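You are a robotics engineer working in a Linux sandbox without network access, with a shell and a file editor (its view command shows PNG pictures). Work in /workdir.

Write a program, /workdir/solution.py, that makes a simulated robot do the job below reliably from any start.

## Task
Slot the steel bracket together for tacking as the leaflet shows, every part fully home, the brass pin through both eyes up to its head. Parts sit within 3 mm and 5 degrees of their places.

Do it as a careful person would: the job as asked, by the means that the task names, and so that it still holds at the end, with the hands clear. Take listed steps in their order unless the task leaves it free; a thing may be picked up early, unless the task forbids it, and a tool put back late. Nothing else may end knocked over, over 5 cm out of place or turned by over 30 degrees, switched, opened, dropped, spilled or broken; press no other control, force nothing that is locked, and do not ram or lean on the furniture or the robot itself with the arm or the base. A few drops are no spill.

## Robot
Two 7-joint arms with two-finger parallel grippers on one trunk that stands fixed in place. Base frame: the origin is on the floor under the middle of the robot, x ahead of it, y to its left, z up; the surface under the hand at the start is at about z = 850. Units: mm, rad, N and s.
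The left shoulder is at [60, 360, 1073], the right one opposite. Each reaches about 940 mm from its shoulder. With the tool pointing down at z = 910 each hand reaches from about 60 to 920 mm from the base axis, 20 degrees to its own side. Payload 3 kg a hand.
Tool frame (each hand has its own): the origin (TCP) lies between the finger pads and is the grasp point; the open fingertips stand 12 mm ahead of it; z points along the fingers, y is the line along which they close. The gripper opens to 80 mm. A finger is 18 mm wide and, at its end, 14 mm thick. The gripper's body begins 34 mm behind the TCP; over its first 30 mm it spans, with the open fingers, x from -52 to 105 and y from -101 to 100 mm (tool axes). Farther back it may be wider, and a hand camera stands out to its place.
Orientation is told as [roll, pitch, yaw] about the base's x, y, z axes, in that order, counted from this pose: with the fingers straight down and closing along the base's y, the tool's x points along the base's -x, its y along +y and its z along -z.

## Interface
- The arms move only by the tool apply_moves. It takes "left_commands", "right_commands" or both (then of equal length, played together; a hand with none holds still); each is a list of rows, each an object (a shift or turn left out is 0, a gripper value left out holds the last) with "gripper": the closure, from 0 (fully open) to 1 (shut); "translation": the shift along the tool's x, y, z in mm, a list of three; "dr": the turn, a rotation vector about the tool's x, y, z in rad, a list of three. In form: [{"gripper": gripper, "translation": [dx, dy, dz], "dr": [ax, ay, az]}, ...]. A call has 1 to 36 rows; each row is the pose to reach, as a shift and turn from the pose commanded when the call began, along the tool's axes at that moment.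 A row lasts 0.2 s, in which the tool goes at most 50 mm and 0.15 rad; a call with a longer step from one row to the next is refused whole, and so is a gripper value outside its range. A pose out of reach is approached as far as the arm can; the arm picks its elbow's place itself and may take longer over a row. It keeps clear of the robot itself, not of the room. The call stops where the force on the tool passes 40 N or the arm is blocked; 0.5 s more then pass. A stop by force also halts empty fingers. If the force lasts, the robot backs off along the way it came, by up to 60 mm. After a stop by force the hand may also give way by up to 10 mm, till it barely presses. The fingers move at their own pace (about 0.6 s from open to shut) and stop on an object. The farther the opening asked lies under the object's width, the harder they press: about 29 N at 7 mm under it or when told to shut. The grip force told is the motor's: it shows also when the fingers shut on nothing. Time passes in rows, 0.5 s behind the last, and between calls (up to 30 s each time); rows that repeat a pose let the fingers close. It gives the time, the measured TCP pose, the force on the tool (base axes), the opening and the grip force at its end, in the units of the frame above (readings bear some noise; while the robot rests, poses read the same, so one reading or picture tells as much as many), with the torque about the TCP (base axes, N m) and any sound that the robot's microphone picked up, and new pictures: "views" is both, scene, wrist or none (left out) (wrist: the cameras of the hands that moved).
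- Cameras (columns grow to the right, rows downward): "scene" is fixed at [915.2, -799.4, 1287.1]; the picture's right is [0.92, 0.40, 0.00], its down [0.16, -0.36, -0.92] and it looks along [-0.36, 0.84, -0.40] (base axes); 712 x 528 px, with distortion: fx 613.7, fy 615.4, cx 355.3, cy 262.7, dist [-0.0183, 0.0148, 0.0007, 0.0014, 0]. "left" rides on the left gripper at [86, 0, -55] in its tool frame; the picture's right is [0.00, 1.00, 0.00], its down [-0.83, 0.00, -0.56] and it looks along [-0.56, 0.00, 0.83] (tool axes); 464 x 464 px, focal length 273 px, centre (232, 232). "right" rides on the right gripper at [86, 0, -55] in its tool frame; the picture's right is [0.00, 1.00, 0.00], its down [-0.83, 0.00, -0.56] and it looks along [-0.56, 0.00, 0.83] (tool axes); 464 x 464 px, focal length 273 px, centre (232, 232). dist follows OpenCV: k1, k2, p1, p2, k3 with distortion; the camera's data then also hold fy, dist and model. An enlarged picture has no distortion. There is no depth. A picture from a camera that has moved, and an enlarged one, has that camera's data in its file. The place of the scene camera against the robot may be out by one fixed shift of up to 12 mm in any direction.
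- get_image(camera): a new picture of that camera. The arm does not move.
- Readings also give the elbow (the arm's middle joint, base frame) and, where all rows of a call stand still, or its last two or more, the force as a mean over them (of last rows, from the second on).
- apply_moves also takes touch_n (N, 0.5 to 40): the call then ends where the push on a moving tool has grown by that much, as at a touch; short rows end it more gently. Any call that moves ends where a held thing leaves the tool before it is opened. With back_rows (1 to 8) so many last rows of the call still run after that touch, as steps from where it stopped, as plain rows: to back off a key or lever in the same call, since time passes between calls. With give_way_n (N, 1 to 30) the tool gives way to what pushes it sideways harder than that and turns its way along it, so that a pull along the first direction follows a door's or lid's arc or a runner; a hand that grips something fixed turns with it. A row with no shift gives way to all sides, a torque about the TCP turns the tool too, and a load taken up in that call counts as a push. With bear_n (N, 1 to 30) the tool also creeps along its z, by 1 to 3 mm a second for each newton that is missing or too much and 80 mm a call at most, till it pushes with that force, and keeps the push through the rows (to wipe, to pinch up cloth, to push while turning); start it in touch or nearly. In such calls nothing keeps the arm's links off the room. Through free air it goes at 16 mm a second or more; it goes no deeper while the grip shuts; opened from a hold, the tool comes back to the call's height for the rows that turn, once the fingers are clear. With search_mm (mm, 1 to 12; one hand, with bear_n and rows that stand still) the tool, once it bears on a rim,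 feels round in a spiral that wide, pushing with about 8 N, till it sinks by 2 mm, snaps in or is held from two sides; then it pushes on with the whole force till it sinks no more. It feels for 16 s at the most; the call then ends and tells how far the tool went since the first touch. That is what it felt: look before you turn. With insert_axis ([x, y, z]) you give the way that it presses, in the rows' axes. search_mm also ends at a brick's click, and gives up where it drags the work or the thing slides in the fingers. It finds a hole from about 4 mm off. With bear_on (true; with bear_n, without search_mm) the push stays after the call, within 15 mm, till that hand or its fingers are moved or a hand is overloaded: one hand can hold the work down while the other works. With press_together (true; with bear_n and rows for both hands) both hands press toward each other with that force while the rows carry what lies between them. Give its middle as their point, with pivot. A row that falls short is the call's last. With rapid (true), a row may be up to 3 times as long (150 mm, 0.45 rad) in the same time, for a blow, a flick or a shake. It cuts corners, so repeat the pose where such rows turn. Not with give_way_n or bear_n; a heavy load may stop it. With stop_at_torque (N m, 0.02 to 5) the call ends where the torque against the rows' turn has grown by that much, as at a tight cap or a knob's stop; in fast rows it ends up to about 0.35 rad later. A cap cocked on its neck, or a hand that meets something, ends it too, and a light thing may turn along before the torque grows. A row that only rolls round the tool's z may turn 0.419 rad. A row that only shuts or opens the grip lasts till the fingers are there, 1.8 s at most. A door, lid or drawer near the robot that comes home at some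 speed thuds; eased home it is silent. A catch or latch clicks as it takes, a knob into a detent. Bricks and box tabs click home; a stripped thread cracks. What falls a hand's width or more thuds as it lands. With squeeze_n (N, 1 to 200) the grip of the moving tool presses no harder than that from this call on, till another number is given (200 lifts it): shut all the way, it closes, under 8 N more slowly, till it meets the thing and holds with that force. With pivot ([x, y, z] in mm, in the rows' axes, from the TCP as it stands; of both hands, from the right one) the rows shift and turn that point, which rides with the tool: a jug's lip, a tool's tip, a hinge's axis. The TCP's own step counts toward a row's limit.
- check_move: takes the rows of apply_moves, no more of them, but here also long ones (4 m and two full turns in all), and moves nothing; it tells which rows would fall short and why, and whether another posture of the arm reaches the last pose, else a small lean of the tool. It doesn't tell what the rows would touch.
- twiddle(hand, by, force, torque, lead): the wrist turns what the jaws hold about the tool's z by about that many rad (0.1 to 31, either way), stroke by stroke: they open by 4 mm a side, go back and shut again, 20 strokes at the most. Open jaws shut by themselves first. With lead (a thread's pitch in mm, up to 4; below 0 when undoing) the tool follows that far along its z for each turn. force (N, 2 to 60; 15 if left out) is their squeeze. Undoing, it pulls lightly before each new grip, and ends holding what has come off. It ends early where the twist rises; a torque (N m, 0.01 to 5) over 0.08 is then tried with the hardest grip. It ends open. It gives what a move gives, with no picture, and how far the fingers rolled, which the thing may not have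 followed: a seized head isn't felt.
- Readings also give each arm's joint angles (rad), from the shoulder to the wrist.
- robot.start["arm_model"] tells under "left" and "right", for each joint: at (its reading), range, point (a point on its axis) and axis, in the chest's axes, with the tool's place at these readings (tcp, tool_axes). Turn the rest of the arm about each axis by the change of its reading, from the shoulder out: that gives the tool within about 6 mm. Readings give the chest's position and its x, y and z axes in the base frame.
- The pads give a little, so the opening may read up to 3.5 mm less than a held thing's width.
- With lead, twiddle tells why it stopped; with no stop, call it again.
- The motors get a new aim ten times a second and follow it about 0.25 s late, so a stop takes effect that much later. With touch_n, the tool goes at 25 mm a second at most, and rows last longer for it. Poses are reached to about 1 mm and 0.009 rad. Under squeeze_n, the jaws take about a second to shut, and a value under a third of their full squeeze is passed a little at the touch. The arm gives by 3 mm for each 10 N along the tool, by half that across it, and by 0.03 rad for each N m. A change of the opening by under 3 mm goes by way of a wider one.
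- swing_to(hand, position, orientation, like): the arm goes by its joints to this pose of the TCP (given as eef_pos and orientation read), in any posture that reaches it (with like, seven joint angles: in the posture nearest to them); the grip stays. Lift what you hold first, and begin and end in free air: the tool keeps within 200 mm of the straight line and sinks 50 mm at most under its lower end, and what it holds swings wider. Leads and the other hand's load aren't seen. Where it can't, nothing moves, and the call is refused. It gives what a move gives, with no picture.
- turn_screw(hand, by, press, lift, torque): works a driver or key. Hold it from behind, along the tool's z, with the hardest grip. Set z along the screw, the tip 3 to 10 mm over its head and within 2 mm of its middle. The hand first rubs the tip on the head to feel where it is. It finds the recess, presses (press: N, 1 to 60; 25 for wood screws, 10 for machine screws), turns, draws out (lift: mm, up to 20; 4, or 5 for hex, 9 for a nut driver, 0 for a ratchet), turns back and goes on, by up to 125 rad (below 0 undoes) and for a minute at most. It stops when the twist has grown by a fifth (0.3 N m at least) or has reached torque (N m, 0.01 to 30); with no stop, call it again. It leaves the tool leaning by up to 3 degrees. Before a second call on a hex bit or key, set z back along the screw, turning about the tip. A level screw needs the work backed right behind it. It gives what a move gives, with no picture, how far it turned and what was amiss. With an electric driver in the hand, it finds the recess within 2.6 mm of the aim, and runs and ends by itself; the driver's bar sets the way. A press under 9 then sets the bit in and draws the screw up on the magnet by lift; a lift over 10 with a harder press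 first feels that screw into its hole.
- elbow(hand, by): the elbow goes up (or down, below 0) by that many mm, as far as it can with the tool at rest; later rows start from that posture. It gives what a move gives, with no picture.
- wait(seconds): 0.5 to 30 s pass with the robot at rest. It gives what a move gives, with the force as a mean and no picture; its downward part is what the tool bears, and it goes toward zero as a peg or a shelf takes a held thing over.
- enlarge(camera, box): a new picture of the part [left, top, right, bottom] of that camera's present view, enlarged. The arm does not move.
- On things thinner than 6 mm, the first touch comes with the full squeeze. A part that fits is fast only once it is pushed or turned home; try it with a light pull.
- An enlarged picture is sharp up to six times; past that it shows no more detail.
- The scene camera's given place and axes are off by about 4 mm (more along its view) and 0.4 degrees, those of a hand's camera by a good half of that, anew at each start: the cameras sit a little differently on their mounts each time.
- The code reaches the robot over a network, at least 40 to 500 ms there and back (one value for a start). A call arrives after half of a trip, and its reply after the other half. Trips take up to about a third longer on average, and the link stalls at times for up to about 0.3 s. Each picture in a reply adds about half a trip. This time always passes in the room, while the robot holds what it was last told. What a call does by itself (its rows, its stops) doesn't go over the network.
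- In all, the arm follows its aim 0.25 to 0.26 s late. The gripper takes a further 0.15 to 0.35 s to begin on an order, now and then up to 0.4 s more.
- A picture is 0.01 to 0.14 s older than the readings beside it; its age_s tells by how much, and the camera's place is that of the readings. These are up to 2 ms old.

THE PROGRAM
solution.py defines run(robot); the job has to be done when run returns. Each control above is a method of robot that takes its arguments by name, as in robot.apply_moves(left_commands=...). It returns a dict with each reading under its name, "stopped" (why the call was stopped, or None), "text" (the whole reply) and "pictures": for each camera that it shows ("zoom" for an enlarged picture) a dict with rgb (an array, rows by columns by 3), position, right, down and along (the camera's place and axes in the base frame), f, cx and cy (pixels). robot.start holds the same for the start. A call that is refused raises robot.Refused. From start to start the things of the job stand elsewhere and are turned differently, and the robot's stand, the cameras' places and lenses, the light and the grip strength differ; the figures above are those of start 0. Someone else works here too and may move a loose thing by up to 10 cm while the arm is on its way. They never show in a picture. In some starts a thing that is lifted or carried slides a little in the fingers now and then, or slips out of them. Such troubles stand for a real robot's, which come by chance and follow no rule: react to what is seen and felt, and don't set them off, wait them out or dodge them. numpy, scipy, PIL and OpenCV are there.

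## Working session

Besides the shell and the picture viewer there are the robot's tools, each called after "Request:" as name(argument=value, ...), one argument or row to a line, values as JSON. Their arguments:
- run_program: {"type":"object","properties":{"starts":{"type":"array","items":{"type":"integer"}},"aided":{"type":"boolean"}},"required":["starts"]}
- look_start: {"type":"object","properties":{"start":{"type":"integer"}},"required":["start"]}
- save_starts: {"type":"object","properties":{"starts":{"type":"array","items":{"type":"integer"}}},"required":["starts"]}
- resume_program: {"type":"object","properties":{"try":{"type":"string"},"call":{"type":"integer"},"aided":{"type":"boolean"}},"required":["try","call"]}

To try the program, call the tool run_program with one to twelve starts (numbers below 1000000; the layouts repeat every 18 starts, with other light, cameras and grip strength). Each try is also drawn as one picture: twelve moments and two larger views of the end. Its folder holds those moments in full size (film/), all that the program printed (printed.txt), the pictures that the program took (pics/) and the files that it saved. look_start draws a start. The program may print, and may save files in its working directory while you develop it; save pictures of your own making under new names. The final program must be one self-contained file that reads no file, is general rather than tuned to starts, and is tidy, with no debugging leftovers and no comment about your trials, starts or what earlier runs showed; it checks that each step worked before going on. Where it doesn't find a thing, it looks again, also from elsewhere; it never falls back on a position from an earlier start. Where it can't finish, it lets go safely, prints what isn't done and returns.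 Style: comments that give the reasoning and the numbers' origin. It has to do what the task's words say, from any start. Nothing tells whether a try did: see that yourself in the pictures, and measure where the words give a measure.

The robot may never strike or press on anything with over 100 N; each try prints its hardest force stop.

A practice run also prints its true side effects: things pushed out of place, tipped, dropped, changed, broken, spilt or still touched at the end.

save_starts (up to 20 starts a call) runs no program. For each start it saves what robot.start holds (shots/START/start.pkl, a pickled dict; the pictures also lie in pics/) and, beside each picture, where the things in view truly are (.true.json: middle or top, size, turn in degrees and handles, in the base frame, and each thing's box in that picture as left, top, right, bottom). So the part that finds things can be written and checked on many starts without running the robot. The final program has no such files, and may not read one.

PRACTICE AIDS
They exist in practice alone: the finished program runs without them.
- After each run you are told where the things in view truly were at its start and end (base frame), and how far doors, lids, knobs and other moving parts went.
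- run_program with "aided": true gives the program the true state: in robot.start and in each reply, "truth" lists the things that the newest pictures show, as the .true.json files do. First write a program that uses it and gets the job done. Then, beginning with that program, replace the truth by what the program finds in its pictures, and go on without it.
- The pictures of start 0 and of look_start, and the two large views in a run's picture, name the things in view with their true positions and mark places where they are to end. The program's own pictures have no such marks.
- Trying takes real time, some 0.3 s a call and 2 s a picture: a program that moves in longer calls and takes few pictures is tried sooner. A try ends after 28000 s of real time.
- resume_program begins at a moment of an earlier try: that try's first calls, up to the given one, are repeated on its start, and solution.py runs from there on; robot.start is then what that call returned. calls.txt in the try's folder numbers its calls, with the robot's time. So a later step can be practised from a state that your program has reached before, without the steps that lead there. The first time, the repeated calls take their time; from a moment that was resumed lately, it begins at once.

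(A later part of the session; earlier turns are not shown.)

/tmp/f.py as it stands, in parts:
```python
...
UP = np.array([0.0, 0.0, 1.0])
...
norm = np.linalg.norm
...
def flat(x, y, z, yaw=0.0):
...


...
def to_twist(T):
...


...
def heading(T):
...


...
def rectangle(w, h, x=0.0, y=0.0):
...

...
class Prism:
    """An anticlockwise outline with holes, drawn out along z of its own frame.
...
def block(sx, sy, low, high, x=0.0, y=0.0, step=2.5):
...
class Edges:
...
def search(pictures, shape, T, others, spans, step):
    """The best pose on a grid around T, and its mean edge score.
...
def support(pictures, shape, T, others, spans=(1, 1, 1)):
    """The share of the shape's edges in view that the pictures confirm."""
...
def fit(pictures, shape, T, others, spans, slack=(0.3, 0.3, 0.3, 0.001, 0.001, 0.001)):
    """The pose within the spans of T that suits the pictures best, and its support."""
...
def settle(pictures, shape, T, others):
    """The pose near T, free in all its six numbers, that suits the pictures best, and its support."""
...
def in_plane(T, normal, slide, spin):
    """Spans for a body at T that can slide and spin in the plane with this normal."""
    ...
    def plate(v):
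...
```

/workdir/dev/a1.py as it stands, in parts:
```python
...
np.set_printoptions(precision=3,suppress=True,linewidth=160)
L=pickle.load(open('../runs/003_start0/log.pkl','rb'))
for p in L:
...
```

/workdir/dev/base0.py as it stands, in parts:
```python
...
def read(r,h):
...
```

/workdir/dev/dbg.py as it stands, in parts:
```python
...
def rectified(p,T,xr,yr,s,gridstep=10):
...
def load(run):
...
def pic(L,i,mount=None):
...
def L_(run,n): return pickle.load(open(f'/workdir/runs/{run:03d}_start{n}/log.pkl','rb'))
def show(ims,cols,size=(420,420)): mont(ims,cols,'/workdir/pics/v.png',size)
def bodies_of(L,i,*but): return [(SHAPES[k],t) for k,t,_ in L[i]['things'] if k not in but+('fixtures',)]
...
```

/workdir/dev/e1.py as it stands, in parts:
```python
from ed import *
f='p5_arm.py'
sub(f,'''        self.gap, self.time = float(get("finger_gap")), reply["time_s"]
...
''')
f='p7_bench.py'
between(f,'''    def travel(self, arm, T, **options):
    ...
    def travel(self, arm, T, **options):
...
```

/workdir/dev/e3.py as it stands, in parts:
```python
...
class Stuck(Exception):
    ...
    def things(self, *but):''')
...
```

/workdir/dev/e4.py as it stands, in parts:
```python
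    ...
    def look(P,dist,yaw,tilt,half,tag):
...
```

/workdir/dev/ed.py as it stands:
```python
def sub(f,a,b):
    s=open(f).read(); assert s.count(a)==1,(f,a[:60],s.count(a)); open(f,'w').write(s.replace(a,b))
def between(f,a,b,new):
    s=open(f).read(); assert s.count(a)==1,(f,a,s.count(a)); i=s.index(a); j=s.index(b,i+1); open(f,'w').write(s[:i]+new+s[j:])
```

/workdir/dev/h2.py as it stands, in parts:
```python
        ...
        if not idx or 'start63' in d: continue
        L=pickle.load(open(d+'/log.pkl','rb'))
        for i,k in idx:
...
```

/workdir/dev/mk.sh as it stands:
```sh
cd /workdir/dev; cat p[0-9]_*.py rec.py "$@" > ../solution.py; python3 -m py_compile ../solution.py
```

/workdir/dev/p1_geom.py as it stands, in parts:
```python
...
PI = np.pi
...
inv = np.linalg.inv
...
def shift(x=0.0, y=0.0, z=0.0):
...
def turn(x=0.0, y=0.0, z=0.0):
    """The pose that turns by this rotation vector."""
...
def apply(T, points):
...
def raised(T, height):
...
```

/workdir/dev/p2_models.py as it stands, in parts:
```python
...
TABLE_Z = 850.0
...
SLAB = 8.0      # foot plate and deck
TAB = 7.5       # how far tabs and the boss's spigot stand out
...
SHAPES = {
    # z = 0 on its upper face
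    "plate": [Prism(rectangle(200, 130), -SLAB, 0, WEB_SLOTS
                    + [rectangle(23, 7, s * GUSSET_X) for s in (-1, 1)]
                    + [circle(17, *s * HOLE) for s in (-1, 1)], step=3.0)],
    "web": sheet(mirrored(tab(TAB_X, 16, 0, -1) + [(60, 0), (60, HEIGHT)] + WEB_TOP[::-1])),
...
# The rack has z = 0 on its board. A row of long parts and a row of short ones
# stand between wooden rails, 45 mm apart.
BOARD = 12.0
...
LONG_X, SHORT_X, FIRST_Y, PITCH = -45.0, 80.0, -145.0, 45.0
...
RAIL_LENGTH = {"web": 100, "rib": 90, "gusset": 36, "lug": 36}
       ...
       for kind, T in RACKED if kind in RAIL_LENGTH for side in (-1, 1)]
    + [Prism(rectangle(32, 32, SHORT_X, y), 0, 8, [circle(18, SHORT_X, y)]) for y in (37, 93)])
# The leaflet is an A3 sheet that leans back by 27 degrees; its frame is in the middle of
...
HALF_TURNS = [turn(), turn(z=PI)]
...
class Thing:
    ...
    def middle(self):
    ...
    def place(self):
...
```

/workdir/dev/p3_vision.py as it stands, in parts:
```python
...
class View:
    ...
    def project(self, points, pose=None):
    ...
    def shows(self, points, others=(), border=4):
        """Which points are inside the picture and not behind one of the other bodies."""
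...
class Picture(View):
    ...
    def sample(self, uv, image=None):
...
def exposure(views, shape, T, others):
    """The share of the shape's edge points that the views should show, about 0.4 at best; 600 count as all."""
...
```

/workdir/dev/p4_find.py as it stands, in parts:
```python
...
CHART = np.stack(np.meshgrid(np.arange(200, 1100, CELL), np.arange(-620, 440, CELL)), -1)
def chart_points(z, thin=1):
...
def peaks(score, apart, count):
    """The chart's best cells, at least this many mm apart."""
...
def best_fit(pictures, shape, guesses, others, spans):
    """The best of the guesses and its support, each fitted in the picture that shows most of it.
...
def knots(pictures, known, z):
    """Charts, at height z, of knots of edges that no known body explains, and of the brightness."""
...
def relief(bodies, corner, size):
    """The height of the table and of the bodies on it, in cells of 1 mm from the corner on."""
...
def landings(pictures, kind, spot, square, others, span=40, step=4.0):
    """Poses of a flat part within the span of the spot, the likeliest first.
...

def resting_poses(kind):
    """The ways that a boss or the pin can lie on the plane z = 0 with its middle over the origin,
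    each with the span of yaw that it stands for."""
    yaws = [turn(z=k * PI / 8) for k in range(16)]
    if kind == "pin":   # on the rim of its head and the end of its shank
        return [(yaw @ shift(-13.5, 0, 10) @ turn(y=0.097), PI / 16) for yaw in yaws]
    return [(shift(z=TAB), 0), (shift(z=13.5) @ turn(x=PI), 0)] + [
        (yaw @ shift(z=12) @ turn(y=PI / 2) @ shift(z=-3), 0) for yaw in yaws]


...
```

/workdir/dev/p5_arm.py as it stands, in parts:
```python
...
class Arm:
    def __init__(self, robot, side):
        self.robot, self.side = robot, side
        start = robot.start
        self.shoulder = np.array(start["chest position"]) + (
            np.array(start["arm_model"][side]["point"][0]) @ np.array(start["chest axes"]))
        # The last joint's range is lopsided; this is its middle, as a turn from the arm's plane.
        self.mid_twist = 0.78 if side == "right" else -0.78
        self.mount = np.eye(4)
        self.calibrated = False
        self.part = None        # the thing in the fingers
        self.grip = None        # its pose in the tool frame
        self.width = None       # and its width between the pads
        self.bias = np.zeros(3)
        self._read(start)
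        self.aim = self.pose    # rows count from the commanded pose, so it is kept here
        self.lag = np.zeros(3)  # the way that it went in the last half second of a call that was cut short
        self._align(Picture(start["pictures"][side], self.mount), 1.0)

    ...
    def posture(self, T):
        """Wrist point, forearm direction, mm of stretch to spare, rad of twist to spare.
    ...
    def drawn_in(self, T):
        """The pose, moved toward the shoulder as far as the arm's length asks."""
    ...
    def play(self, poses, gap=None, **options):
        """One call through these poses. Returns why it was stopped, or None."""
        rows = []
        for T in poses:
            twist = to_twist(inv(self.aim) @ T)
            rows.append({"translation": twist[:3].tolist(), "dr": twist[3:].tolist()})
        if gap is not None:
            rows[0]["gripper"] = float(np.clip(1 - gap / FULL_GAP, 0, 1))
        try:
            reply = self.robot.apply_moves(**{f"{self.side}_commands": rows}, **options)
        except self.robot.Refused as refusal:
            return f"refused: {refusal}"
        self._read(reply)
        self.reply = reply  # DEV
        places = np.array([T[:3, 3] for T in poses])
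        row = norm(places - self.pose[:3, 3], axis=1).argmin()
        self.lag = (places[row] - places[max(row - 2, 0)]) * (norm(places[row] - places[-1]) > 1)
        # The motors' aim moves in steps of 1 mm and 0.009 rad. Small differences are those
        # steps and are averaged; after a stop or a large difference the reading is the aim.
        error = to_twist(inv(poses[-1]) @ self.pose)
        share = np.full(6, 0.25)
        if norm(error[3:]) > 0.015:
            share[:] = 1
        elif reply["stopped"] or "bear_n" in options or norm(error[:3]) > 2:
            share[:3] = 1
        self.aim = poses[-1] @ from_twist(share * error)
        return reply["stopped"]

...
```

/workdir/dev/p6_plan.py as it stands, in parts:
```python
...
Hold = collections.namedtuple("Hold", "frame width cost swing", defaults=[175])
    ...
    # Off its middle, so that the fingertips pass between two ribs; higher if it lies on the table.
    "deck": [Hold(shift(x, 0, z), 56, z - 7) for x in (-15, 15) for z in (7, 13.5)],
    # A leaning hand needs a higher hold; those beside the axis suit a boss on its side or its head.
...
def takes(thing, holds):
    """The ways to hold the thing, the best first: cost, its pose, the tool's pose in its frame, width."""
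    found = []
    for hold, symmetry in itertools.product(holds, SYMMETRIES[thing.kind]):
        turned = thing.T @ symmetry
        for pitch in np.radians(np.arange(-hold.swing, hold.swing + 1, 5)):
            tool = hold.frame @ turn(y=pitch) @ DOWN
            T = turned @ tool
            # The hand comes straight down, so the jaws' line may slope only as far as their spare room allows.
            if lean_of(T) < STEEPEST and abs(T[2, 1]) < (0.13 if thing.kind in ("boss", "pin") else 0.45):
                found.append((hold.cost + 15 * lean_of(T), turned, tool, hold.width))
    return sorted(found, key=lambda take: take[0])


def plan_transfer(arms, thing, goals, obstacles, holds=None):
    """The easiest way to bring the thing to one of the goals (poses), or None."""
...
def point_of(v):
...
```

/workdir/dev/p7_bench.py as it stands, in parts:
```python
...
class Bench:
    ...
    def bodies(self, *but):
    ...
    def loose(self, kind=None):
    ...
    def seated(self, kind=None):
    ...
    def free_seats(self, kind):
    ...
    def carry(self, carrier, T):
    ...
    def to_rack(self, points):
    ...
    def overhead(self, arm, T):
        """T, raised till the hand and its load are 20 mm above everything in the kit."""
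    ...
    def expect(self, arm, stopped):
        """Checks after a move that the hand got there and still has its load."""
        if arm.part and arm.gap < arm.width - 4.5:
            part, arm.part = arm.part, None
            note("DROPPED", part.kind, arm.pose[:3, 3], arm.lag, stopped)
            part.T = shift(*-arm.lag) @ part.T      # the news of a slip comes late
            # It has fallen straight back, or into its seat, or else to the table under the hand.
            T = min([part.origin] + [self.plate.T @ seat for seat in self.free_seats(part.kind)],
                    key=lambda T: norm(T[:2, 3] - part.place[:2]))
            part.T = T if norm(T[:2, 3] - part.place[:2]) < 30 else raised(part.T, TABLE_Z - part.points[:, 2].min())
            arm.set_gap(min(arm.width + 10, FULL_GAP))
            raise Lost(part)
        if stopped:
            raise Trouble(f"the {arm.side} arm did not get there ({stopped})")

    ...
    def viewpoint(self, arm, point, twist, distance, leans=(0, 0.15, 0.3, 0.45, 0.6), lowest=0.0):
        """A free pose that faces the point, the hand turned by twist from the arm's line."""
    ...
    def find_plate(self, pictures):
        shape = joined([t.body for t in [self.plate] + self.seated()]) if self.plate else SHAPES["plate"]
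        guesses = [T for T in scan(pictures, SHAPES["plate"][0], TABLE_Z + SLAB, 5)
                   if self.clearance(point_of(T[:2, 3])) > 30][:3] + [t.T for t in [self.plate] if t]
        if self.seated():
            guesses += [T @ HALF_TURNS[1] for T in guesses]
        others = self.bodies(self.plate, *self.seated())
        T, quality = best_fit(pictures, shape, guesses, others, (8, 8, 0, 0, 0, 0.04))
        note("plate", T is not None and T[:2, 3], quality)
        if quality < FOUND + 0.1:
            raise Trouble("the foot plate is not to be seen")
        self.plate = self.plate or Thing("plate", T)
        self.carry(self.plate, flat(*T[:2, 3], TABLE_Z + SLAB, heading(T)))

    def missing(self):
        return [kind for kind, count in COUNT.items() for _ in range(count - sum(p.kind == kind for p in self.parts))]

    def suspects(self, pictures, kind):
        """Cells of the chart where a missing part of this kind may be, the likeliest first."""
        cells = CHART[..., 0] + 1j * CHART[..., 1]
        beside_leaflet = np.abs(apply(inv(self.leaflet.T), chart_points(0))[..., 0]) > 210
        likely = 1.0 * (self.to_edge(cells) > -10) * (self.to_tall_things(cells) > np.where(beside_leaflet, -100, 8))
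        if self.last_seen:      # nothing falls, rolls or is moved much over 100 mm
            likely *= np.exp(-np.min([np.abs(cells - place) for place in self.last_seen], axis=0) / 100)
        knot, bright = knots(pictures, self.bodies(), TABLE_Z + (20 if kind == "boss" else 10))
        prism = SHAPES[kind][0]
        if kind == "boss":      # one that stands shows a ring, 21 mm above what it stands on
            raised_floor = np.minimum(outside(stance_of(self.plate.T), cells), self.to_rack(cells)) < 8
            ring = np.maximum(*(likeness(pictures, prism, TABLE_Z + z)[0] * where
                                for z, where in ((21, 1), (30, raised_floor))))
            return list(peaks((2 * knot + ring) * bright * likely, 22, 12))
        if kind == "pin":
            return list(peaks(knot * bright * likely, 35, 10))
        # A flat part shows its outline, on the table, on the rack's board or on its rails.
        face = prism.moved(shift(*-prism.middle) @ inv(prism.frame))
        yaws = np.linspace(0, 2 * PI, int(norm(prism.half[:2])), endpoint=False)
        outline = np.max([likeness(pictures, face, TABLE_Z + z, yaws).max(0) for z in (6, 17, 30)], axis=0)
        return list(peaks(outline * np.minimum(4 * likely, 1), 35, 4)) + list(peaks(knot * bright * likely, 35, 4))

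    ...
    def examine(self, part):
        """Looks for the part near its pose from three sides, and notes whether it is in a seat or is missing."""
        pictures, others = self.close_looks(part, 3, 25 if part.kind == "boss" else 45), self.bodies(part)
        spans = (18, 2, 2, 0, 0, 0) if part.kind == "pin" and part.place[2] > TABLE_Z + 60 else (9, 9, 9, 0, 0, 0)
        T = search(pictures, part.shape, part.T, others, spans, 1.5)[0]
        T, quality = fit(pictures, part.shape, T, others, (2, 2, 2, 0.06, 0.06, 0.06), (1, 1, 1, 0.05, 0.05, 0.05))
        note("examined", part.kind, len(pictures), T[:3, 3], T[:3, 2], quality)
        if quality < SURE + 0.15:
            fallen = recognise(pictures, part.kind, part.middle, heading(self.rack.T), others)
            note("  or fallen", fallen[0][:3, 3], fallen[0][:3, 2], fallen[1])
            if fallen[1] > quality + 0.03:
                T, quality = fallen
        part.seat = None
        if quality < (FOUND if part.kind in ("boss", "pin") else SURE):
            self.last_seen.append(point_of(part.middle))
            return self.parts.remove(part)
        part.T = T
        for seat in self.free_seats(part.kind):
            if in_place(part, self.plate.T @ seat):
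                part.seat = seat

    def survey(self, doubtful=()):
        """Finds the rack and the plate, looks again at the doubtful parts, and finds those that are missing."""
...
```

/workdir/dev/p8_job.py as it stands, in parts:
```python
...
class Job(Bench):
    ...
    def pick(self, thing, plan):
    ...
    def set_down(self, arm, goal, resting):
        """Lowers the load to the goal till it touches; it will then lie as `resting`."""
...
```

```bash
cd /workdir/dev; ls ../runs/026_start128; ls ../runs/*/log.pkl 2>/dev/null | tr '\n' ' ' | sed 's#../runs/##g; s#/log.pkl##g' | cut -c1-1500; echo; python3 - <<'E'
import pickle
s=pickle.load(open('surv.pkl','rb')); print(type(s),len(s)); x=s[0] if isinstance(s,list) else list(s.items())[0]; print(type(x),[type(y) for y in x])
s=pickle.load(open('states.pkl','rb')); print(len(s)); 
E
cat h2.py; cat mock.py | head -40
```

```text
calls.txt
film.png
notes.txt
printed.txt
solution.py
003_start0 004_start0 005_start0 006_start4 007_start1 008_start13 009_start13 010_start13 012_start0 014_start1 014_start16 014_start2 014_start9 017_start35 018_start19 018_start20 018_start31 018_start32 018_start38 018_start39 018_start45 018_start48 018_start51 018_start52 019_start20 

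<class 'dict'> 10
<class 'tuple'> [<class 'int'>, <class 'list'>]
26
from mock import *
import re,gc
job=setup(4); JOB[:]=[job]
for a in job.arms: a.calibrated=True
Job.hand_over=lambda s,a,b:None; Job.pick=lambda *a:None; Job.set_down=lambda *a:None; job.want=1; job.examine=lambda p:None
try: S=pickle.load(open('states.pkl','rb'))
except Exception:
    S=[]
    for d in sorted(glob.glob('/workdir/runs/02[0-2]_start*')):
        try: N=open(d+'/notes.txt').read()
        except Exception: continue
        idx=[(int(i),k) for i,k in re.findall(r'\[(\d+)\] examined (web|rib|gusset|lug|deck)',N)]
        if not idx or 'start63' in d: continue
        L=pickle.load(open(d+'/log.pkl','rb'))
        for i,k in idx:
            if i+1>=len(L): continue
            th=L[i+1]['things']; 
            for j,(kk,T,h) in enumerate(th):
                if kk==k and T[2,2]<.95 and not h and all(s[0]!=d or norm(s[2][s[3]][1][:3,3]-T[:3,3])>12 for s in S): S.append((d,i,th,j))
        del L; gc.collect()
    pickle.dump(S,open('states.pkl','wb'))
sel=[int(a) for a in sys.argv[1:]]
for n,(d,i,th,j) in enumerate(S):
    if sel and n not in sel: continue
    things=[Thing(k,T) for k,T,_ in th]; part=things[j]
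    job.rack,job.leaflet,job.fixtures,job.plate=things[:4]; job.parts=things[4:]
    if norm(job.plate.place[:2]-[768,105])<10: job.plate.T=flat(605,-323,858,.7)
    for p in job.parts:
        for s in SEATS[p.kind]:
            if in_place(p,job.plate.T@s): p.seat=s
    NOTES.clear(); t0=time.time(); m=apply(inv(job.rack.T),part.middle).round(); tilt=np.degrees(np.arccos(part.T[2,2])); out=[]
    for step in range(3):
        NOTES.clear()
        if sel: print('   ',apply(inv(job.rack.T),part.middle).round(),part.middle.round(),'goals',len(job.empty_rails(part)),[(p.arm.side[0],round(p.cost),p.width) for p in plan_lifts(job.arms,part,Room(job.things(part)))][:14],[p.kind for p in job.loose(part.kind) if p is not part and plan_transfer(job.arms,p,[job.plate.T@s for s in job.free_seats(p.kind)],job.things(p))])
        try: job.stand_up(part)
        except Trouble as e: out.append(str(e)); break
        out+=[x for x in NOTES if x[:4] in('STAN','PUSH')]
        if out[-1].startswith('STAN'): break
    print(n,d[-11:],part.kind,m,'t%.0f'%tilt,out,'%.0fs'%(time.time()-t0),flush=True)
    if sel: print([(p.kind,apply(inv(job.rack.T),p.middle).round().tolist()) for p in job.loose() if p.kind in('rib','web','boss')])
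# kinematic dry run of the planner on the saved layouts
from dbg import *
import json,time,traceback
NOTES=[]
def _f(v): return np.array2string(v,precision=1,suppress_small=True) if isinstance(v,np.ndarray) else ('%.2f'%v if isinstance(v,(float,np.floating)) else str(v))
def note(*a): NOTES.append(' '.join(map(_f,a)))
import dbg; dbg.note=note
class R: pass
def truth_of(n):
    out={}
    for f in glob.glob(f'/workdir/shots/{n}/pics/*.true.json'):
        d=json.load(open(f)); d=d['things'] if isinstance(d,dict) else d
        for t in d: out[t['name'],tuple(t['centre'])]=t
    return list(out.values())
try: LEAF=pickle.load(open('/workdir/dev/leaf.pkl','rb'))
except Exception: LEAF={17:shift(190,218,-12)}
import os; SIGN=int(os.environ.get('SIGN',1))
def setup(n,rng=None):
    r=R(); r.start=pickle.load(open(f'/workdir/shots/{n}/start.pkl','rb')); self=Job(r)
    tr=truth_of(n); get=lambda k:[t for t in tr if k in t['name']]
    yaw=np.radians(get('web')[0]['yaw']); pin=get('pin')[0]
    T=flat(*pin['centre'][:2],862,yaw)@shift(-72.5,-147)
    self.rack=Thing('rack',T); self.leaflet=Thing('leaflet',T@LEAF.get(n,shift(190,190,-12))); self.fixtures=Thing('fixtures',T); self.clutter=np.zeros(CHART.shape[:2])
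    t=get('foot')[0]; self.plate=Thing('plate',flat(*t['centre'][:2],858,np.radians(t['yaw'])))
    self.parts=[Thing(k,T@t) for k,t in RACKED]
    for t in get('boss'):
        if t['tilt']>45: self.parts.append(Thing('boss',flat(*t['centre'][:2],862,np.radians(t['yaw'])+SIGN*PI/2)@turn(y=-PI/2)@shift(z=-3.5)))
        else: self.parts.append(Thing('boss',shift(*t['centre'])@shift(z=-3.5)))
    assert len(get('boss'))==2,n
    return self
STAT=dict(rows=0,worst=99,reach=0)
JOB=[]
def play(self,poses,gap=None,**o):
    job=JOB[0]
    if gap is not None and gap>0: self.gap=gap
    if gap==0: self.gap=job.want-1
    if 'bear_n' not in o and 'touch_n' not in o and CHECK:
        room=Room(job.things(self.part))
        for T in poses:
            r=room(self,T,self.gap); s=min(self.posture(T)[2:3])
```

```bash
cd /workdir/dev; cat > exp1.py <<'E'
# ---- development only: look under the deck
def assemble(self):
    JOB[:]=[self]; self.survey()
    deck=self.loose('deck')[0]
    plan=plan_transfer(self.arms,deck,[raised(deck.T,0)],self.things(deck))
    self.pick(deck,plan); arm=plan.arm
    T=self.rack.T@shift(185,20,-12)
    goal=min([T@h for h in (turn(),turn(z=PI/2),turn(z=-PI/2))][1:],key=lambda G:-min(arm.posture(G@inv(arm.grip))[2:]))
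    self.travel(arm,self.overhead(arm,arm.drawn_in(raised(self.rack.T@shift(-45,-100,100)@inv(arm.grip),0))),rest=2)
    for p in ((-45,105),(70,147)):
        pt=apply(self.rack.T,[*p,5])
        for tw in (-1,0.3,1.5,2.8):
            V=self.viewpoint(arm,pt,np.sign(arm.mid_twist)*tw,200)
            if V is not None: TAG[0]='rack'; self.look(arm,V)
    self.set_down(arm,deck.origin,deck.origin)
Job.assemble=assemble
E
sh mk.sh aid.py exp1.py
```

```text
(no output)
```

Request:
run_program(
  starts=[129],
  aided=true,
)

```text
start 129: the program ran to its end; ended at 157 s after 59 calls; force stops 0; side effects: none; picture: runs/027_start129/film.png
truly, at the start (base frame, mm): slotted foot plate middle [613.0, -326.0, 854.0], turned -132.0 degrees; long web middle [391.0, -118.0, 894.0], turned -44.0 degrees; toe gusset middle [482.0, -206.0, 888.0], turned -44.0 degrees; eye lug middle [544.0, -140.0, 888.0], turned -44.0 degrees; bolt boss middle [683.0, -264.0, 869.0], turned -160.0 degrees; long web middle [423.0, -86.0, 894.0], turned -44.0 degrees; toe gusset middle [513.0, -173.0, 888.0], turned -44.0 degrees; eye lug middle [575.0, -108.0, 888.0], turned -44.0 degrees; bolt boss middle [708.0, -115.0, 861.0], turned -64.0 degrees; cross rib middle [454.0, -53.0, 887.0], turned -44.0 degrees; cross rib middle [485.0, -21.0, 887.0], turned -44.0 degrees; cross rib middle [517.0, 11.0, 887.0], turned -44.0 degrees; slotted deck middle [565.0, 62.0, 876.0], turned -44.0 degrees; brass lining pin middle [678.0, 11.0, 872.0], turned 46.0 degrees; plate rack board middle [525.0, -45.0, 862.0], turned -44.0 degrees; bracket leaflet middle [870.0, 49.0, 983.0], turned -45.0 degrees
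truly, at the end (base frame, mm): slotted foot plate middle [613.0, -326.0, 854.0], turned -132.0 degrees; long web middle [391.0, -118.0, 894.0], turned -44.0 degrees; toe gusset middle [482.0, -206.0, 888.0], turned -44.0 degrees; eye lug middle [544.0, -140.0, 888.0], turned -44.0 degrees; bolt boss middle [683.0, -264.0, 869.0], turned -160.0 degrees; long web middle [423.0, -86.0, 894.0], turned -44.0 degrees; toe gusset middle [513.0, -173.0, 888.0], turned -44.0 degrees; eye lug middle [575.0, -108.0, 888.0], turned -44.0 degrees; bolt boss middle [708.0, -115.0, 861.0], turned -64.0 degrees; cross rib middle [454.0, -53.0, 887.0], turned -44.0 degrees; cross rib middle [485.0, -21.0, 887.0], turned -44.0 degrees; cross rib middle [517.0, 11.0, 887.0], turned -44.0 degrees; slotted deck middle [566.0, 61.0, 876.0], turned -44.0 degrees; brass lining pin middle [678.0, 11.0, 872.0], turned 46.0 degrees
truly, parts that move: clamp screw turns from -1440 (shut) to 1440 (open) degrees: -240 at the start, -240 to -240 on the way, -240 at the end; clamp pad slides from -7 (shut) to 7 (open) mm: -1.2 at the start, -1.2 to -1.2 on the way, -1.2 at the end
The bracket is together, ready for tacking.
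[] setbacks 0
real 122 cpu 19
```

```bash
cd /workdir/dev; cat > h5.py <<'E'
from dbg import *
L=L_(27,129)
idx=[i for i,d in enumerate(L) if d['tag']=='rack']; print(idx)
R=[T for k,T,h in L[idx[0]]['things'] if k=='rack'][0]
ims=[]
for i in idx[:4]:
    p=pic(L,i); ims.append(rectified(p,R@shift(z=10),(-110,20),(70,140),6))
for i in idx[4:6]:
    p=pic(L,i); ims.append(rectified(p,R@shift(z=4),(0,130),(110,180),6))
show(ims,2,(780,420))
E
python3 h5.py
```

```text
[14, 15, 16, 17, 18, 19, 20, 21, 22, 23]
```

View /workdir/pics/v.png

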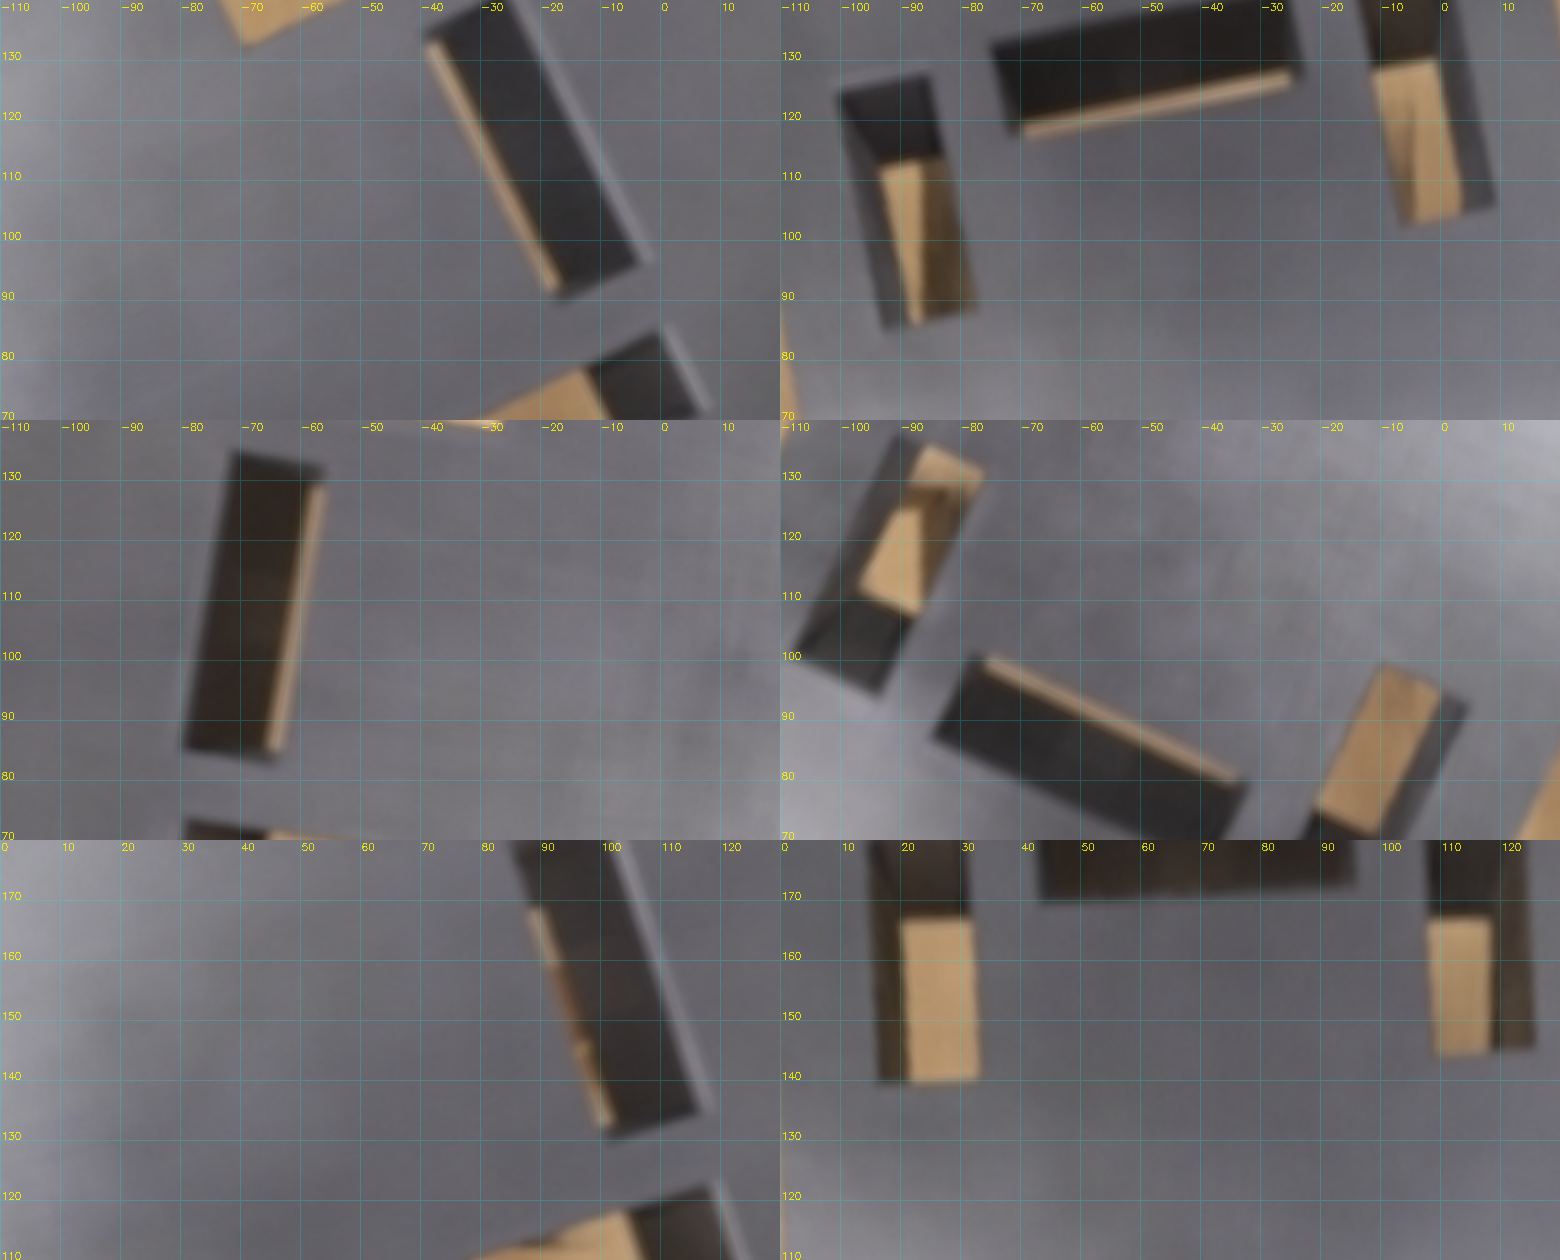

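```bash
cd /workdir/dev; cat > h5.py <<'E'
from dbg import *
L=L_(27,129)
R=[T for k,T,h in L[14]['things'] if k=='rack'][0]
ims=[]
for x in (-90,0):
  sc=[]
  for i in range(14,23):
    p=pic(L,i); held=[(SHAPES[k],T) for k,T,h in L[i]['things'] if h]
    pts=apply(R,np.array([[x+a,105+b,10] for a in(-8,8) for b in(-24,0,24)],float)); sc.append((p.shows(pts,held).sum(),i))
  for s,i in sorted(sc)[::-1][:3]:
    print(x,s,i); ims.append(rectified(pic(L,i),R@shift(z=10),(x-20,x+20),(75,135),6))
show(ims,6,(240,360))
E
python3 h5.py
```

```text
-90 1 21
-90 1 20
-90 1 19
0 3 19
0 2 22
0 2 20
```

View /workdir/pics/v.png

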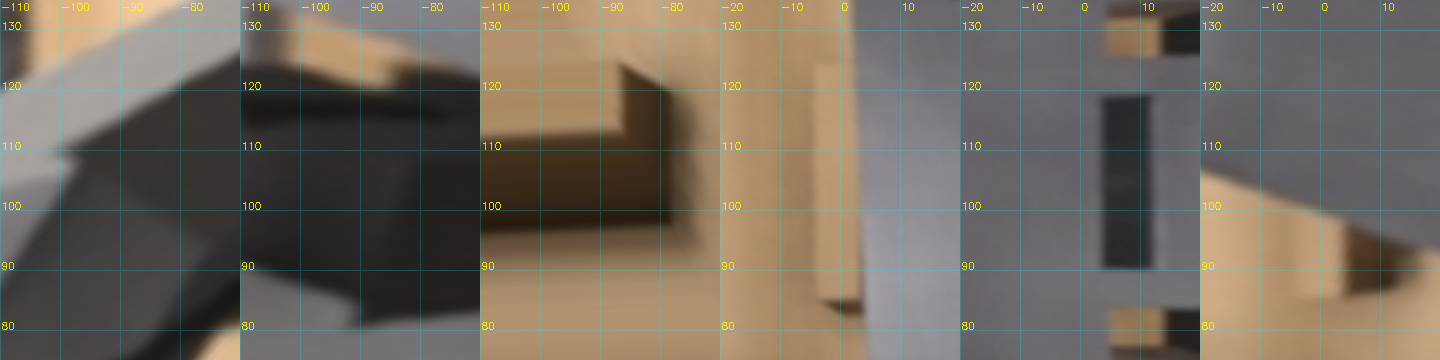

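```bash
cd /workdir/dev; cat > h5.py <<'E'
from dbg import *
import gc
def stats(name,ps):
    A=[];W=[]
    for j,d in enumerate(ps):
        th=d['things']
        pin=[T for k,T,h in th if k=='pin']; R=[T for k,T,h in th if k=='rack']
        if not pin: continue
        p=pic(ps,j); im=cv2.GaussianBlur(p.rgb,(0,0),1.0).astype(np.float32)+6
        B=[(SHAPES[k],T) for k,T,h in th if k not in('pin','fixtures','rack')]
        pts=apply(pin[0],np.array([[x,y,3.] for x in range(-15,38,3) for y in (-2,0,2)]))
        s=p.shows(pts,B)
        if s.any(): A.append(p.sample(p.project(pts[s])[None],im)[0])
        pts=apply(R[0],np.array([[x,y,0.] for x in range(-110,110,4) for y in range(-160,115,3)]))
        s=p.shows(pts,B+[(SHAPES['pin'],pin[0])])
        if s.any(): W.append(p.sample(p.project(pts[s])[None],im)[0])
    if not A: return
    A=np.vstack(A);W=np.vstack(W)
    f=lambda X:(X[:,2]/X[:,1]); g=lambda X:X[:,2]*X[:,0]/X[:,1]**2
    print(name,len(A),'b/g pin',np.percentile(f(A),[10,50,80]),'wood',np.percentile(f(W),[.1,1,50]),' br/g2 pin',np.percentile(g(A),[10,50,80]),'wood',np.percentile(g(W),[.1,1,50]))
for n,ps,th,kind,xy in pickle.load(open('strays.pkl','rb')): stats(n,ps)
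for d in sorted(glob.glob('/workdir/runs/018_*/log.pkl'))+['/workdir/runs/027_start129/log.pkl']:
    L=pickle.load(open(d,'rb')); stats(d[14:26],L[8:30]); del L; gc.collect()
E
python3 h5.py
```

```text
110 182 b/g pin [0.522 0.666 0.739] wood [0.645 0.679 0.784]  br/g2 pin [0.593 0.722 0.797] wood [0.797 0.814 0.939]
110 162 b/g pin [0.566 0.678 0.756] wood [0.642 0.675 0.784]  br/g2 pin [0.617 0.726 0.8  ] wood [0.799 0.819 0.94 ]
63 196 b/g pin [0.49  0.546 0.631] wood [0.618 0.662 0.769]  br/g2 pin [0.621 0.652 0.695] wood [0.868 0.896 0.943]
64 215 b/g pin [0.488 0.558 0.624] wood [0.62  0.658 0.738]  br/g2 pin [0.596 0.641 0.683] wood [0.812 0.844 0.886]
70 216 b/g pin [0.456 0.511 0.561] wood [0.581 0.613 0.712]  br/g2 pin [0.572 0.618 0.641] wood [0.798 0.828 0.879]
66 201 b/g pin [0.478 0.573 0.657] wood [0.596 0.639 0.73 ]  br/g2 pin [0.595 0.666 0.735] wood [0.817 0.851 0.899]
75 216 b/g pin [0.511 0.6   0.657] wood [0.615 0.656 0.779]  br/g2 pin [0.642 0.679 0.726] wood [0.886 0.919 0.966]
57 216 b/g pin [0.488 0.579 0.659] wood [0.596 0.637 0.778]  br/g2 pin [0.593 0.649 0.739] wood [0.822 0.856 0.942]
018_start19/ 108 b/g pin [0.583 0.705 0.763] wood [0.586 0.621 0.708]  br/g2 pin [0.674 0.775 0.826] wood [0.829 0.858 0.908]
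018_start20/ 226 b/g pin [0.464 0.602 0.651] wood [0.54  0.584 0.716]  br/g2 pin [0.622 0.678 0.712] wood [0.813 0.842 0.94 ]
018_start31/ 54 b/g pin [0.595 0.644 0.665] wood [0.613 0.651 0.747]  br/g2 pin [0.678 0.712 0.739] wood [0.862 0.893 0.937]
018_start32/ 162 b/g pin [0.599 0.659 0.711] wood [0.596 0.645 0.762]  br/g2 pin [0.672 0.727 0.786] wood [0.831 0.873 0.926]
018_start38/ 108 b/g pin [0.628 0.747 0.814] wood [0.596 0.634 0.731]  br/g2 pin [0.67  0.781 0.858] wood [0.838 0.851 0.934]
018_start39/ 324 b/g pin [0.483 0.613 0.699] wood [0.61  0.643 0.751]  br/g2 pin [0.606 0.685 0.758] wood [0.836 0.863 0.916]
018_start45/ 311 b/g pin [0.437 0.548 0.631] wood [0.555 0.591 0.713]  br/g2 pin [0.591 0.669 0.749] wood [0.806 0.843 0.908]
018_start48/ 265 b/g pin [0.472 0.579 0.634] wood [0.594 0.631 0.746]  br/g2 pin [0.594 0.665 0.7  ] wood [0.81  0.845 0.906]
018_start51/ 162 b/g pin [0.61  0.677 0.742] wood [0.608 0.64  0.745]  br/g2 pin [0.659 0.718 0.787] wood [0.821 0.842 0.901]
018_start52/ 108 b/g pin [0.543 0.637 0.667] wood [0.657 0.679 0.776]  br/g2 pin [0.636 0.715 0.738] wood [0.862 0.887 0.927]
027_start129 310 b/g pin [0.464 0.493 0.533] wood [0.612 0.647 0.76 ]  br/g2 pin [0.592 0.623 0.65 ] wood [0.84  0.878 0.929]
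```

```bash
cd /workdir/dev; cat > e2.py <<'E'
from ed import *
f='p2_models.py'
sub(f,'''# stand between wooden rails, 45 mm apart.''','''# stand between wooden rails, 45 mm apart; the deck lies on two battens.''')
sub(f,'''    + [Prism(rectangle(32, 32, SHORT_X, y)''','''    + [block(8, 40, 0, 10, LONG_X + side * 45, 105, step=5.0) for side in (-1, 1)]
    + [Prism(rectangle(32, 32, SHORT_X, y)''')
f='p4_find.py'
s=open(f).read(); i=s.index('def resting_poses')
s=s[:i]+'''def brass_at(pictures, points):
    """The share of the pictures that show brass at each of these points (rows by columns by 3)."""
    share = 0
    for picture in pictures:
        red, green, blue = cv2.split(np.log(cv2.GaussianBlur(picture.rgb, (0, 0), 1.0).astype(np.float32) + 6))
        # Above the picture's median, this tint is 0.25 to 0.45 on the pin and under 0.15 on wood and steel.
        tint = 2 * green - red - blue
        brass = np.pad(np.clip((tint - np.median(tint) - 0.15) / 0.1, 0, 1)[1:-1, 1:-1], 1)
        share = share + picture.sample(picture.project(points), brass) / len(pictures)
    return share


def recognise_pin(pictures, spot, others):
    """The pin lies along the cloud of points near the spot where the pictures agree on brass."""
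    points = np.mgrid[-75:76:3, -75:76:3, 0:110:3].reshape(3, 51 * 51, -1).T + [*spot[:2], TABLE_Z]
    share = brass_at(pictures, points)
    cloud = points[share >= 0.85 * share.max()]
    cloud = cloud[::1 + len(cloud) // 2000]
    near = norm(cloud - cloud[:, None], axis=2) < 45
    cloud = cloud[near[near.sum(1).argmax()]]
    axis, found = np.linalg.svd(cloud - cloud.mean(0), full_matrices=False)[2][0], []
    for x, y, z in (axis, -axis):
        # The middle of its bulk is 5 mm ahead of its shoulder.
        T = flat(*cloud.mean(0), np.arctan2(y, x)) @ turn(y=-np.arcsin(z)) @ shift(-5)
        T = search(pictures, SHAPES["pin"], T, others, (10, 4, 4, 0, 0.2, 0.2), 2)[0]
        found.append(settle(pictures, SHAPES["pin"], T, others))
    T, quality = max(found, key=lambda f: f[1])
    return T, quality * (share.max() > 0.5)


def recognise_boss(pictures, spot, others):
    """A boss stands on its spigot or on its head, or it lies on its side."""
    shape, found = SHAPES["boss"], []
    poses = [shift(z=TAB), shift(z=13.5) @ turn(x=PI)] + [
        flat(0, 0, 12, k * PI / 12) @ turn(y=PI / 2) @ shift(z=-3) for k in range(24)]
    for floor, pose in itertools.product(np.unique(relief(others, spot[:2] - 12, 24).round())[:4], poses):
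        T = shift(*spot[:2], floor) @ pose
        found.append(search(pictures, shape, T, others, in_plane(T, UP, 11, 0), 1.4))
    found.sort(key=lambda f: -f[1])
    # It may rest a little aslant, on the edge of something, or lie between two of the yaws.
    found = [fit(pictures, shape, T, others, (2, 2, 2, 0, 0, 0), (1, 1, 1, 0.08, 0.08, 0.08)) for T, _ in found[:4]]
    found += [settle(pictures, shape, T, others) for T, _ in found if abs(T[2, 2]) < 0.5]
    return max(found, key=lambda f: f[1])


def recognise(pictures, kind, spot, square, others):
    """The resting pose of such a part near the spot that suits the pictures best, and its support."""
    if kind == "pin":
        return recognise_pin(pictures, spot, others)
    if kind == "boss":
        return recognise_boss(pictures, spot, others)
    guesses = []
    for T in landings(pictures, kind, spot, square, others):
        if all(norm(to_twist(inv(guess) @ T) * [1, 1, 1, 30, 30, 30]) > 7 for guess in guesses):
            guesses.append(T)
        if len(guesses) == 30:
            break
    return max((settle(pictures, SHAPES[kind], T, others) for T in guesses), key=lambda f: f[1])


'''
open(f,'w').write(s)
f='p5_arm.py'
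sub(f,'''# the way that it went in the last half second of a call that was cut short''','''# the way that it went in the last 0.7 s of a call that was cut short''')
sub(f,'''        self.lag = (places[row] - places[max(row - 2, 0)]) * (norm(places[row] - places[-1]) > 1)
''','''        earlier = places[np.maximum([row - 4, row - 3], 0)].mean(0)
        self.lag = (places[row] - earlier) * (norm(places[row] - places[-1]) > 1)
''')
f='p6_plan.py'
sub(f,'''    "deck": [Hold(shift(x, 0, z), 56, z - 7) for x in (-15, 15) for z in (7, 13.5)],''','''    "deck": [Hold(shift(x, 0, 7), 56, 0) for x in (-15, 15)]
    + [Hold(shift(x, 0, z), 56, 2 * z - 20 + abs(x) / 5) for x in (0, -15, 15) for z in (13.5, 15.5)],''')
sub(f,'''(0.13 if thing.kind in ("boss", "pin") else 0.45)''','''(0.13 if thing.kind == "boss" else 0.45)''')
f='p7_bench.py'
sub(f,'''      # the news of a slip comes late''','''      # a slip is reported that much later''')
sub(f,'''        knot, bright = knots(pictures, self.bodies(), TABLE_Z + (20 if kind == "boss" else 10))
''','''        if kind == "pin":       # on the table, the rack's board, its rails or the deck
            brass = np.max([brass_at(pictures, chart_points(TABLE_Z + z)) for z in (9, 21, 33, 75)], axis=0)
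            return list(peaks(cv2.GaussianBlur(brass ** 2, (0, 0), 3) * np.minimum(4 * likely, 1), 60, 4))
        knot, bright = knots(pictures, self.bodies(), TABLE_Z + (20 if kind == "boss" else 10))
''')
sub(f,'''        if kind == "pin":
            return list(peaks(knot * bright * likely, 35, 10))
''','')
sub(f,'''        spans = (18, 2, 2, 0, 0, 0) if part.kind == "pin" and part.place[2] > TABLE_Z + 60 else (9, 9, 9, 0, 0, 0)
''','''        spans = (9, 9, 9, 0, 0, 0)
        if part.kind == "pin" and part.place[2] > TABLE_Z + 60:     # it may have slid in the eyes
            spans = (18, 2, 2, 0, 0, 0)
        elif part.kind in RAIL_LENGTH and self.to_rack(point_of(part.place)) < 0:      # or along its rails
            spans = (42, 6, 9, 0, 0, 0)
''')
sub(f,'''        if self.seated():
            guesses += [T @ HALF_TURNS[1] for T in guesses]
        others''','''        others''')
sub(f,'''        self.plate = self.plate or Thing("plate", T)
        self.carry(self.plate, flat(*T[:2, 3], TABLE_Z + SLAB, heading(T)))
''','''        self.plate = self.plate or Thing("plate", T)
        before, merits = self.plate.T, []
        # It looks the same after half a turn. The lesser turn is taken, unless its odd parts show otherwise.
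        odd = [part for part in self.seated() if self.free_seats(part.kind)]
        for half in HALF_TURNS:
            self.carry(self.plate, flat(*T[:2, 3], TABLE_Z + SLAB, heading(T)) @ half)
            seen = sum(best_fit(pictures, p.shape, [p.T], self.bodies(p), (3, 3, 0, 0, 0, 0))[1] for p in odd)
            lead = 1 if norm(T[:3, 3] - before[:3, 3]) < 15 else 0.05
            merits.append((seen + lead * before[:3, 0] @ self.plate.T[:3, 0], self.plate.T))
        self.carry(self.plate, max(merits, key=lambda merit: merit[0])[1])
''')
E
python3 e2.py && python3 final.py /tmp/f.py; cat > h5.py <<'E'
from dbg import *
import gc,time
rng=np.random.default_rng(1)
# pin suspects on sweeps
for n,ps,th,kind,xy in pickle.load(open('strays.pkl','rb')):
    P=[pic(ps,j) for j in range(4)]; t0=time.time()
    b=Job.__new__(Job); b.parts=[Thing(k,T) for k,T in th if k not in('rack','leaflet','plate','pin')]
    for k,T in th:
        if k in('rack','leaflet','plate'): setattr(b,k,Thing(k,T))
    b.fixtures=Thing('fixtures',[T for k,T,h in ps[3]['things'] if k=='fixtures'][0]); b.last_seen=[]
    pin=Thing('pin',[T for k,T in th if k=='pin'][0])
    print(n,[round(norm(CHART[c]-pin.middle[:2])) for c in b.suspects(P,'pin')],'%.0fs'%(time.time()-t0),end=' ')
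    T,q=recognise(P[1:],'pin',pin.middle+rng.uniform(-40,40,3),0,b.bodies()); print(to_twist(inv(pin.T)@T),round(q,2),'%.0fs'%(time.time()-t0),flush=True)
E
python3 h5.py
```

```text
2325 lines; longest 127
110 [17, 82, 84, 182] 0s [-5.72  -4.433 -4.546  0.569  0.622 -1.316] 0.25 1s
110 [26, 35, 80, 358] 0s [ 38.84  -11.536 -12.725   0.586   0.449  -1.455] 0.33 1s
63 [18, 68, 43, 229] 0s [-3.958 -1.16  -2.103  0.555  0.772 -1.057] 0.32 1s
64 [18, 42, 69, 203] 0s [-1.46  -0.025  1.698  0.027  0.477 -0.602] 0.26 1s
70 [15, 45, 66, 186] 0s [ 14.771 -11.615 -10.633   0.743  -0.439   2.41 ] 0.23 1s
66 [5, 60, 56, 246] 0s [21.255 -2.521  3.013  0.522  0.773 -0.846] 0.26 1s
75 [17, 43, 67, 185] 0s [ 1.744 -0.046  0.731  0.064  0.025 -0.003] 0.37 1s
57 [18, 42, 67, 176] 0s [26.958 -4.647  0.657  0.021  0.123  3.136] 0.44 1s
```

```bash
cd /workdir/dev; cat > e3.py <<'E'
from ed import *
f='p4_find.py'
between(f,'def recognise_pin','def recognise_boss','''def recognise_pin(pictures, spot, others):
    """The pin lies along a line near the spot on which the pictures agree that all is brass."""
    points = np.mgrid[-75:76:3, -75:76:3, 0:110:3].reshape(3, 51 * 51, -1).T + [*spot[:2], TABLE_Z]
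    middles = points.reshape(-1, 3)[np.argsort(-brass_at(pictures, points).ravel())[:1500:3]]
    turns = [turn(z=k * PI / 16) @ turn(y=pitch) for k in range(16) for pitch in np.arange(-2, 3) * 0.15]
    lines = np.concatenate([np.outer(np.arange(-30, 31, 10), R[:3, 0]) for R in turns])
    filled = brass_at(pictures, middles[:, None] + lines).reshape(len(middles), len(turns), -1).mean(2)
    weights = filled ** 16 + 1e-30
    best, found = weights.sum(0).argmax(), []
    for half in HALF_TURNS:
        T = shift(*np.average(middles, 0, weights[:, best])) @ turns[best] @ half @ shift(-13.5)
        T = search(pictures, SHAPES["pin"], T, others, (6, 4, 8, 0, 0.2, 0.12), 2)[0]
        found.append(settle(pictures, SHAPES["pin"], T, others))
    T, quality = max(found, key=lambda f: f[1])
    return T, quality * (filled.max() > 0.5)


''')
E
python3 e3.py; cat >> h5.py <<'E'
for d in sorted(glob.glob('/workdir/runs/01[4-9]_*/log.pkl'))+['/workdir/runs/027_start129/log.pkl']:
    L=pickle.load(open(d,'rb')); sc=[]
    for i in range(9,len(L)):
        try: pin=[T for k,T,h in L[i]['things'] if k=='pin'][0]
        except Exception: continue
        p=pic(L,i); B=bodies_of(L,i,'pin'); e=exposure([p],SHAPES['pin'],pin,B)
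        if e>.1 and L[i]['cam']=='right': sc.append((e*p.f/norm(p.pose[:3,3]-pin[:3,3]),i))
    if len(sc)>2:
        idx=[]
        for _,i in sorted(sc)[::-1]:
            if len(idx)<3 and all(norm(L[i]['position']-L[j]['position'])>100 for j in idx): idx.append(i)
        pin=Thing('pin',pin); T,q=recognise([pic(L,i) for i in idx],'pin',pin.middle+rng.uniform(-40,40,3),0,B); print(d[14:26],idx,to_twist(inv(pin.T)@T),round(q,2),round(support([pic(L,i) for i in idx],*pin.body,B),2),flush=True)
    del L; gc.collect()
E
python3 h5.py
```

```text
110 [17, 82, 84, 182] 0s [ 1.262 -1.8   -0.449  0.102  0.167 -0.307] 0.37 1s
110 [26, 35, 80, 358] 0s [-0.331 -2.063 -1.26   0.051  0.27  -0.404] 0.36 1s
63 [18, 68, 43, 229] 0s [ 0.992  2.718  3.786  0.035  0.25  -0.198] 0.28 1s
64 [18, 42, 69, 203] 0s [25.026 -7.509 -4.283  0.384 -0.134  2.933] 0.28 1s
70 [15, 45, 66, 186] 0s [ 24.39  -10.496  -8.63    0.517  -0.058   2.872] 0.28 1s
66 [5, 60, 56, 246] 0s [25.871 -3.958  8.574  0.477 -0.074  2.91 ] 0.37 1s
75 [17, 43, 67, 185] 0s [ 1.734 -0.002  0.788  0.051  0.026 -0.003] 0.37 1s
57 [18, 42, 67, 176] 0s [ 0.722  0.682  1.025  0.021  0.012 -0.013] 0.38 1s
018_start20/ [12, 14] [27.262  0.851  0.181  0.416  0.103 -2.479] 0.31 0.37
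018_start39/ [13, 22, 12] [-0.21  -0.221 -0.295  0.127 -0.109  0.118] 0.34 0.42
018_start45/ [13, 20, 14] [24.417 -4.395 -3.731  0.363  0.019 -2.616] 0.28 0.32
018_start48/ [13, 12, 16] [-0.625  1.085 -0.401  0.129 -0.082  0.1  ] 0.38 0.33
027_start129 [15, 13, 17] [1.678 0.123 0.844 0.143 0.013 0.001] 0.42 0.33
```

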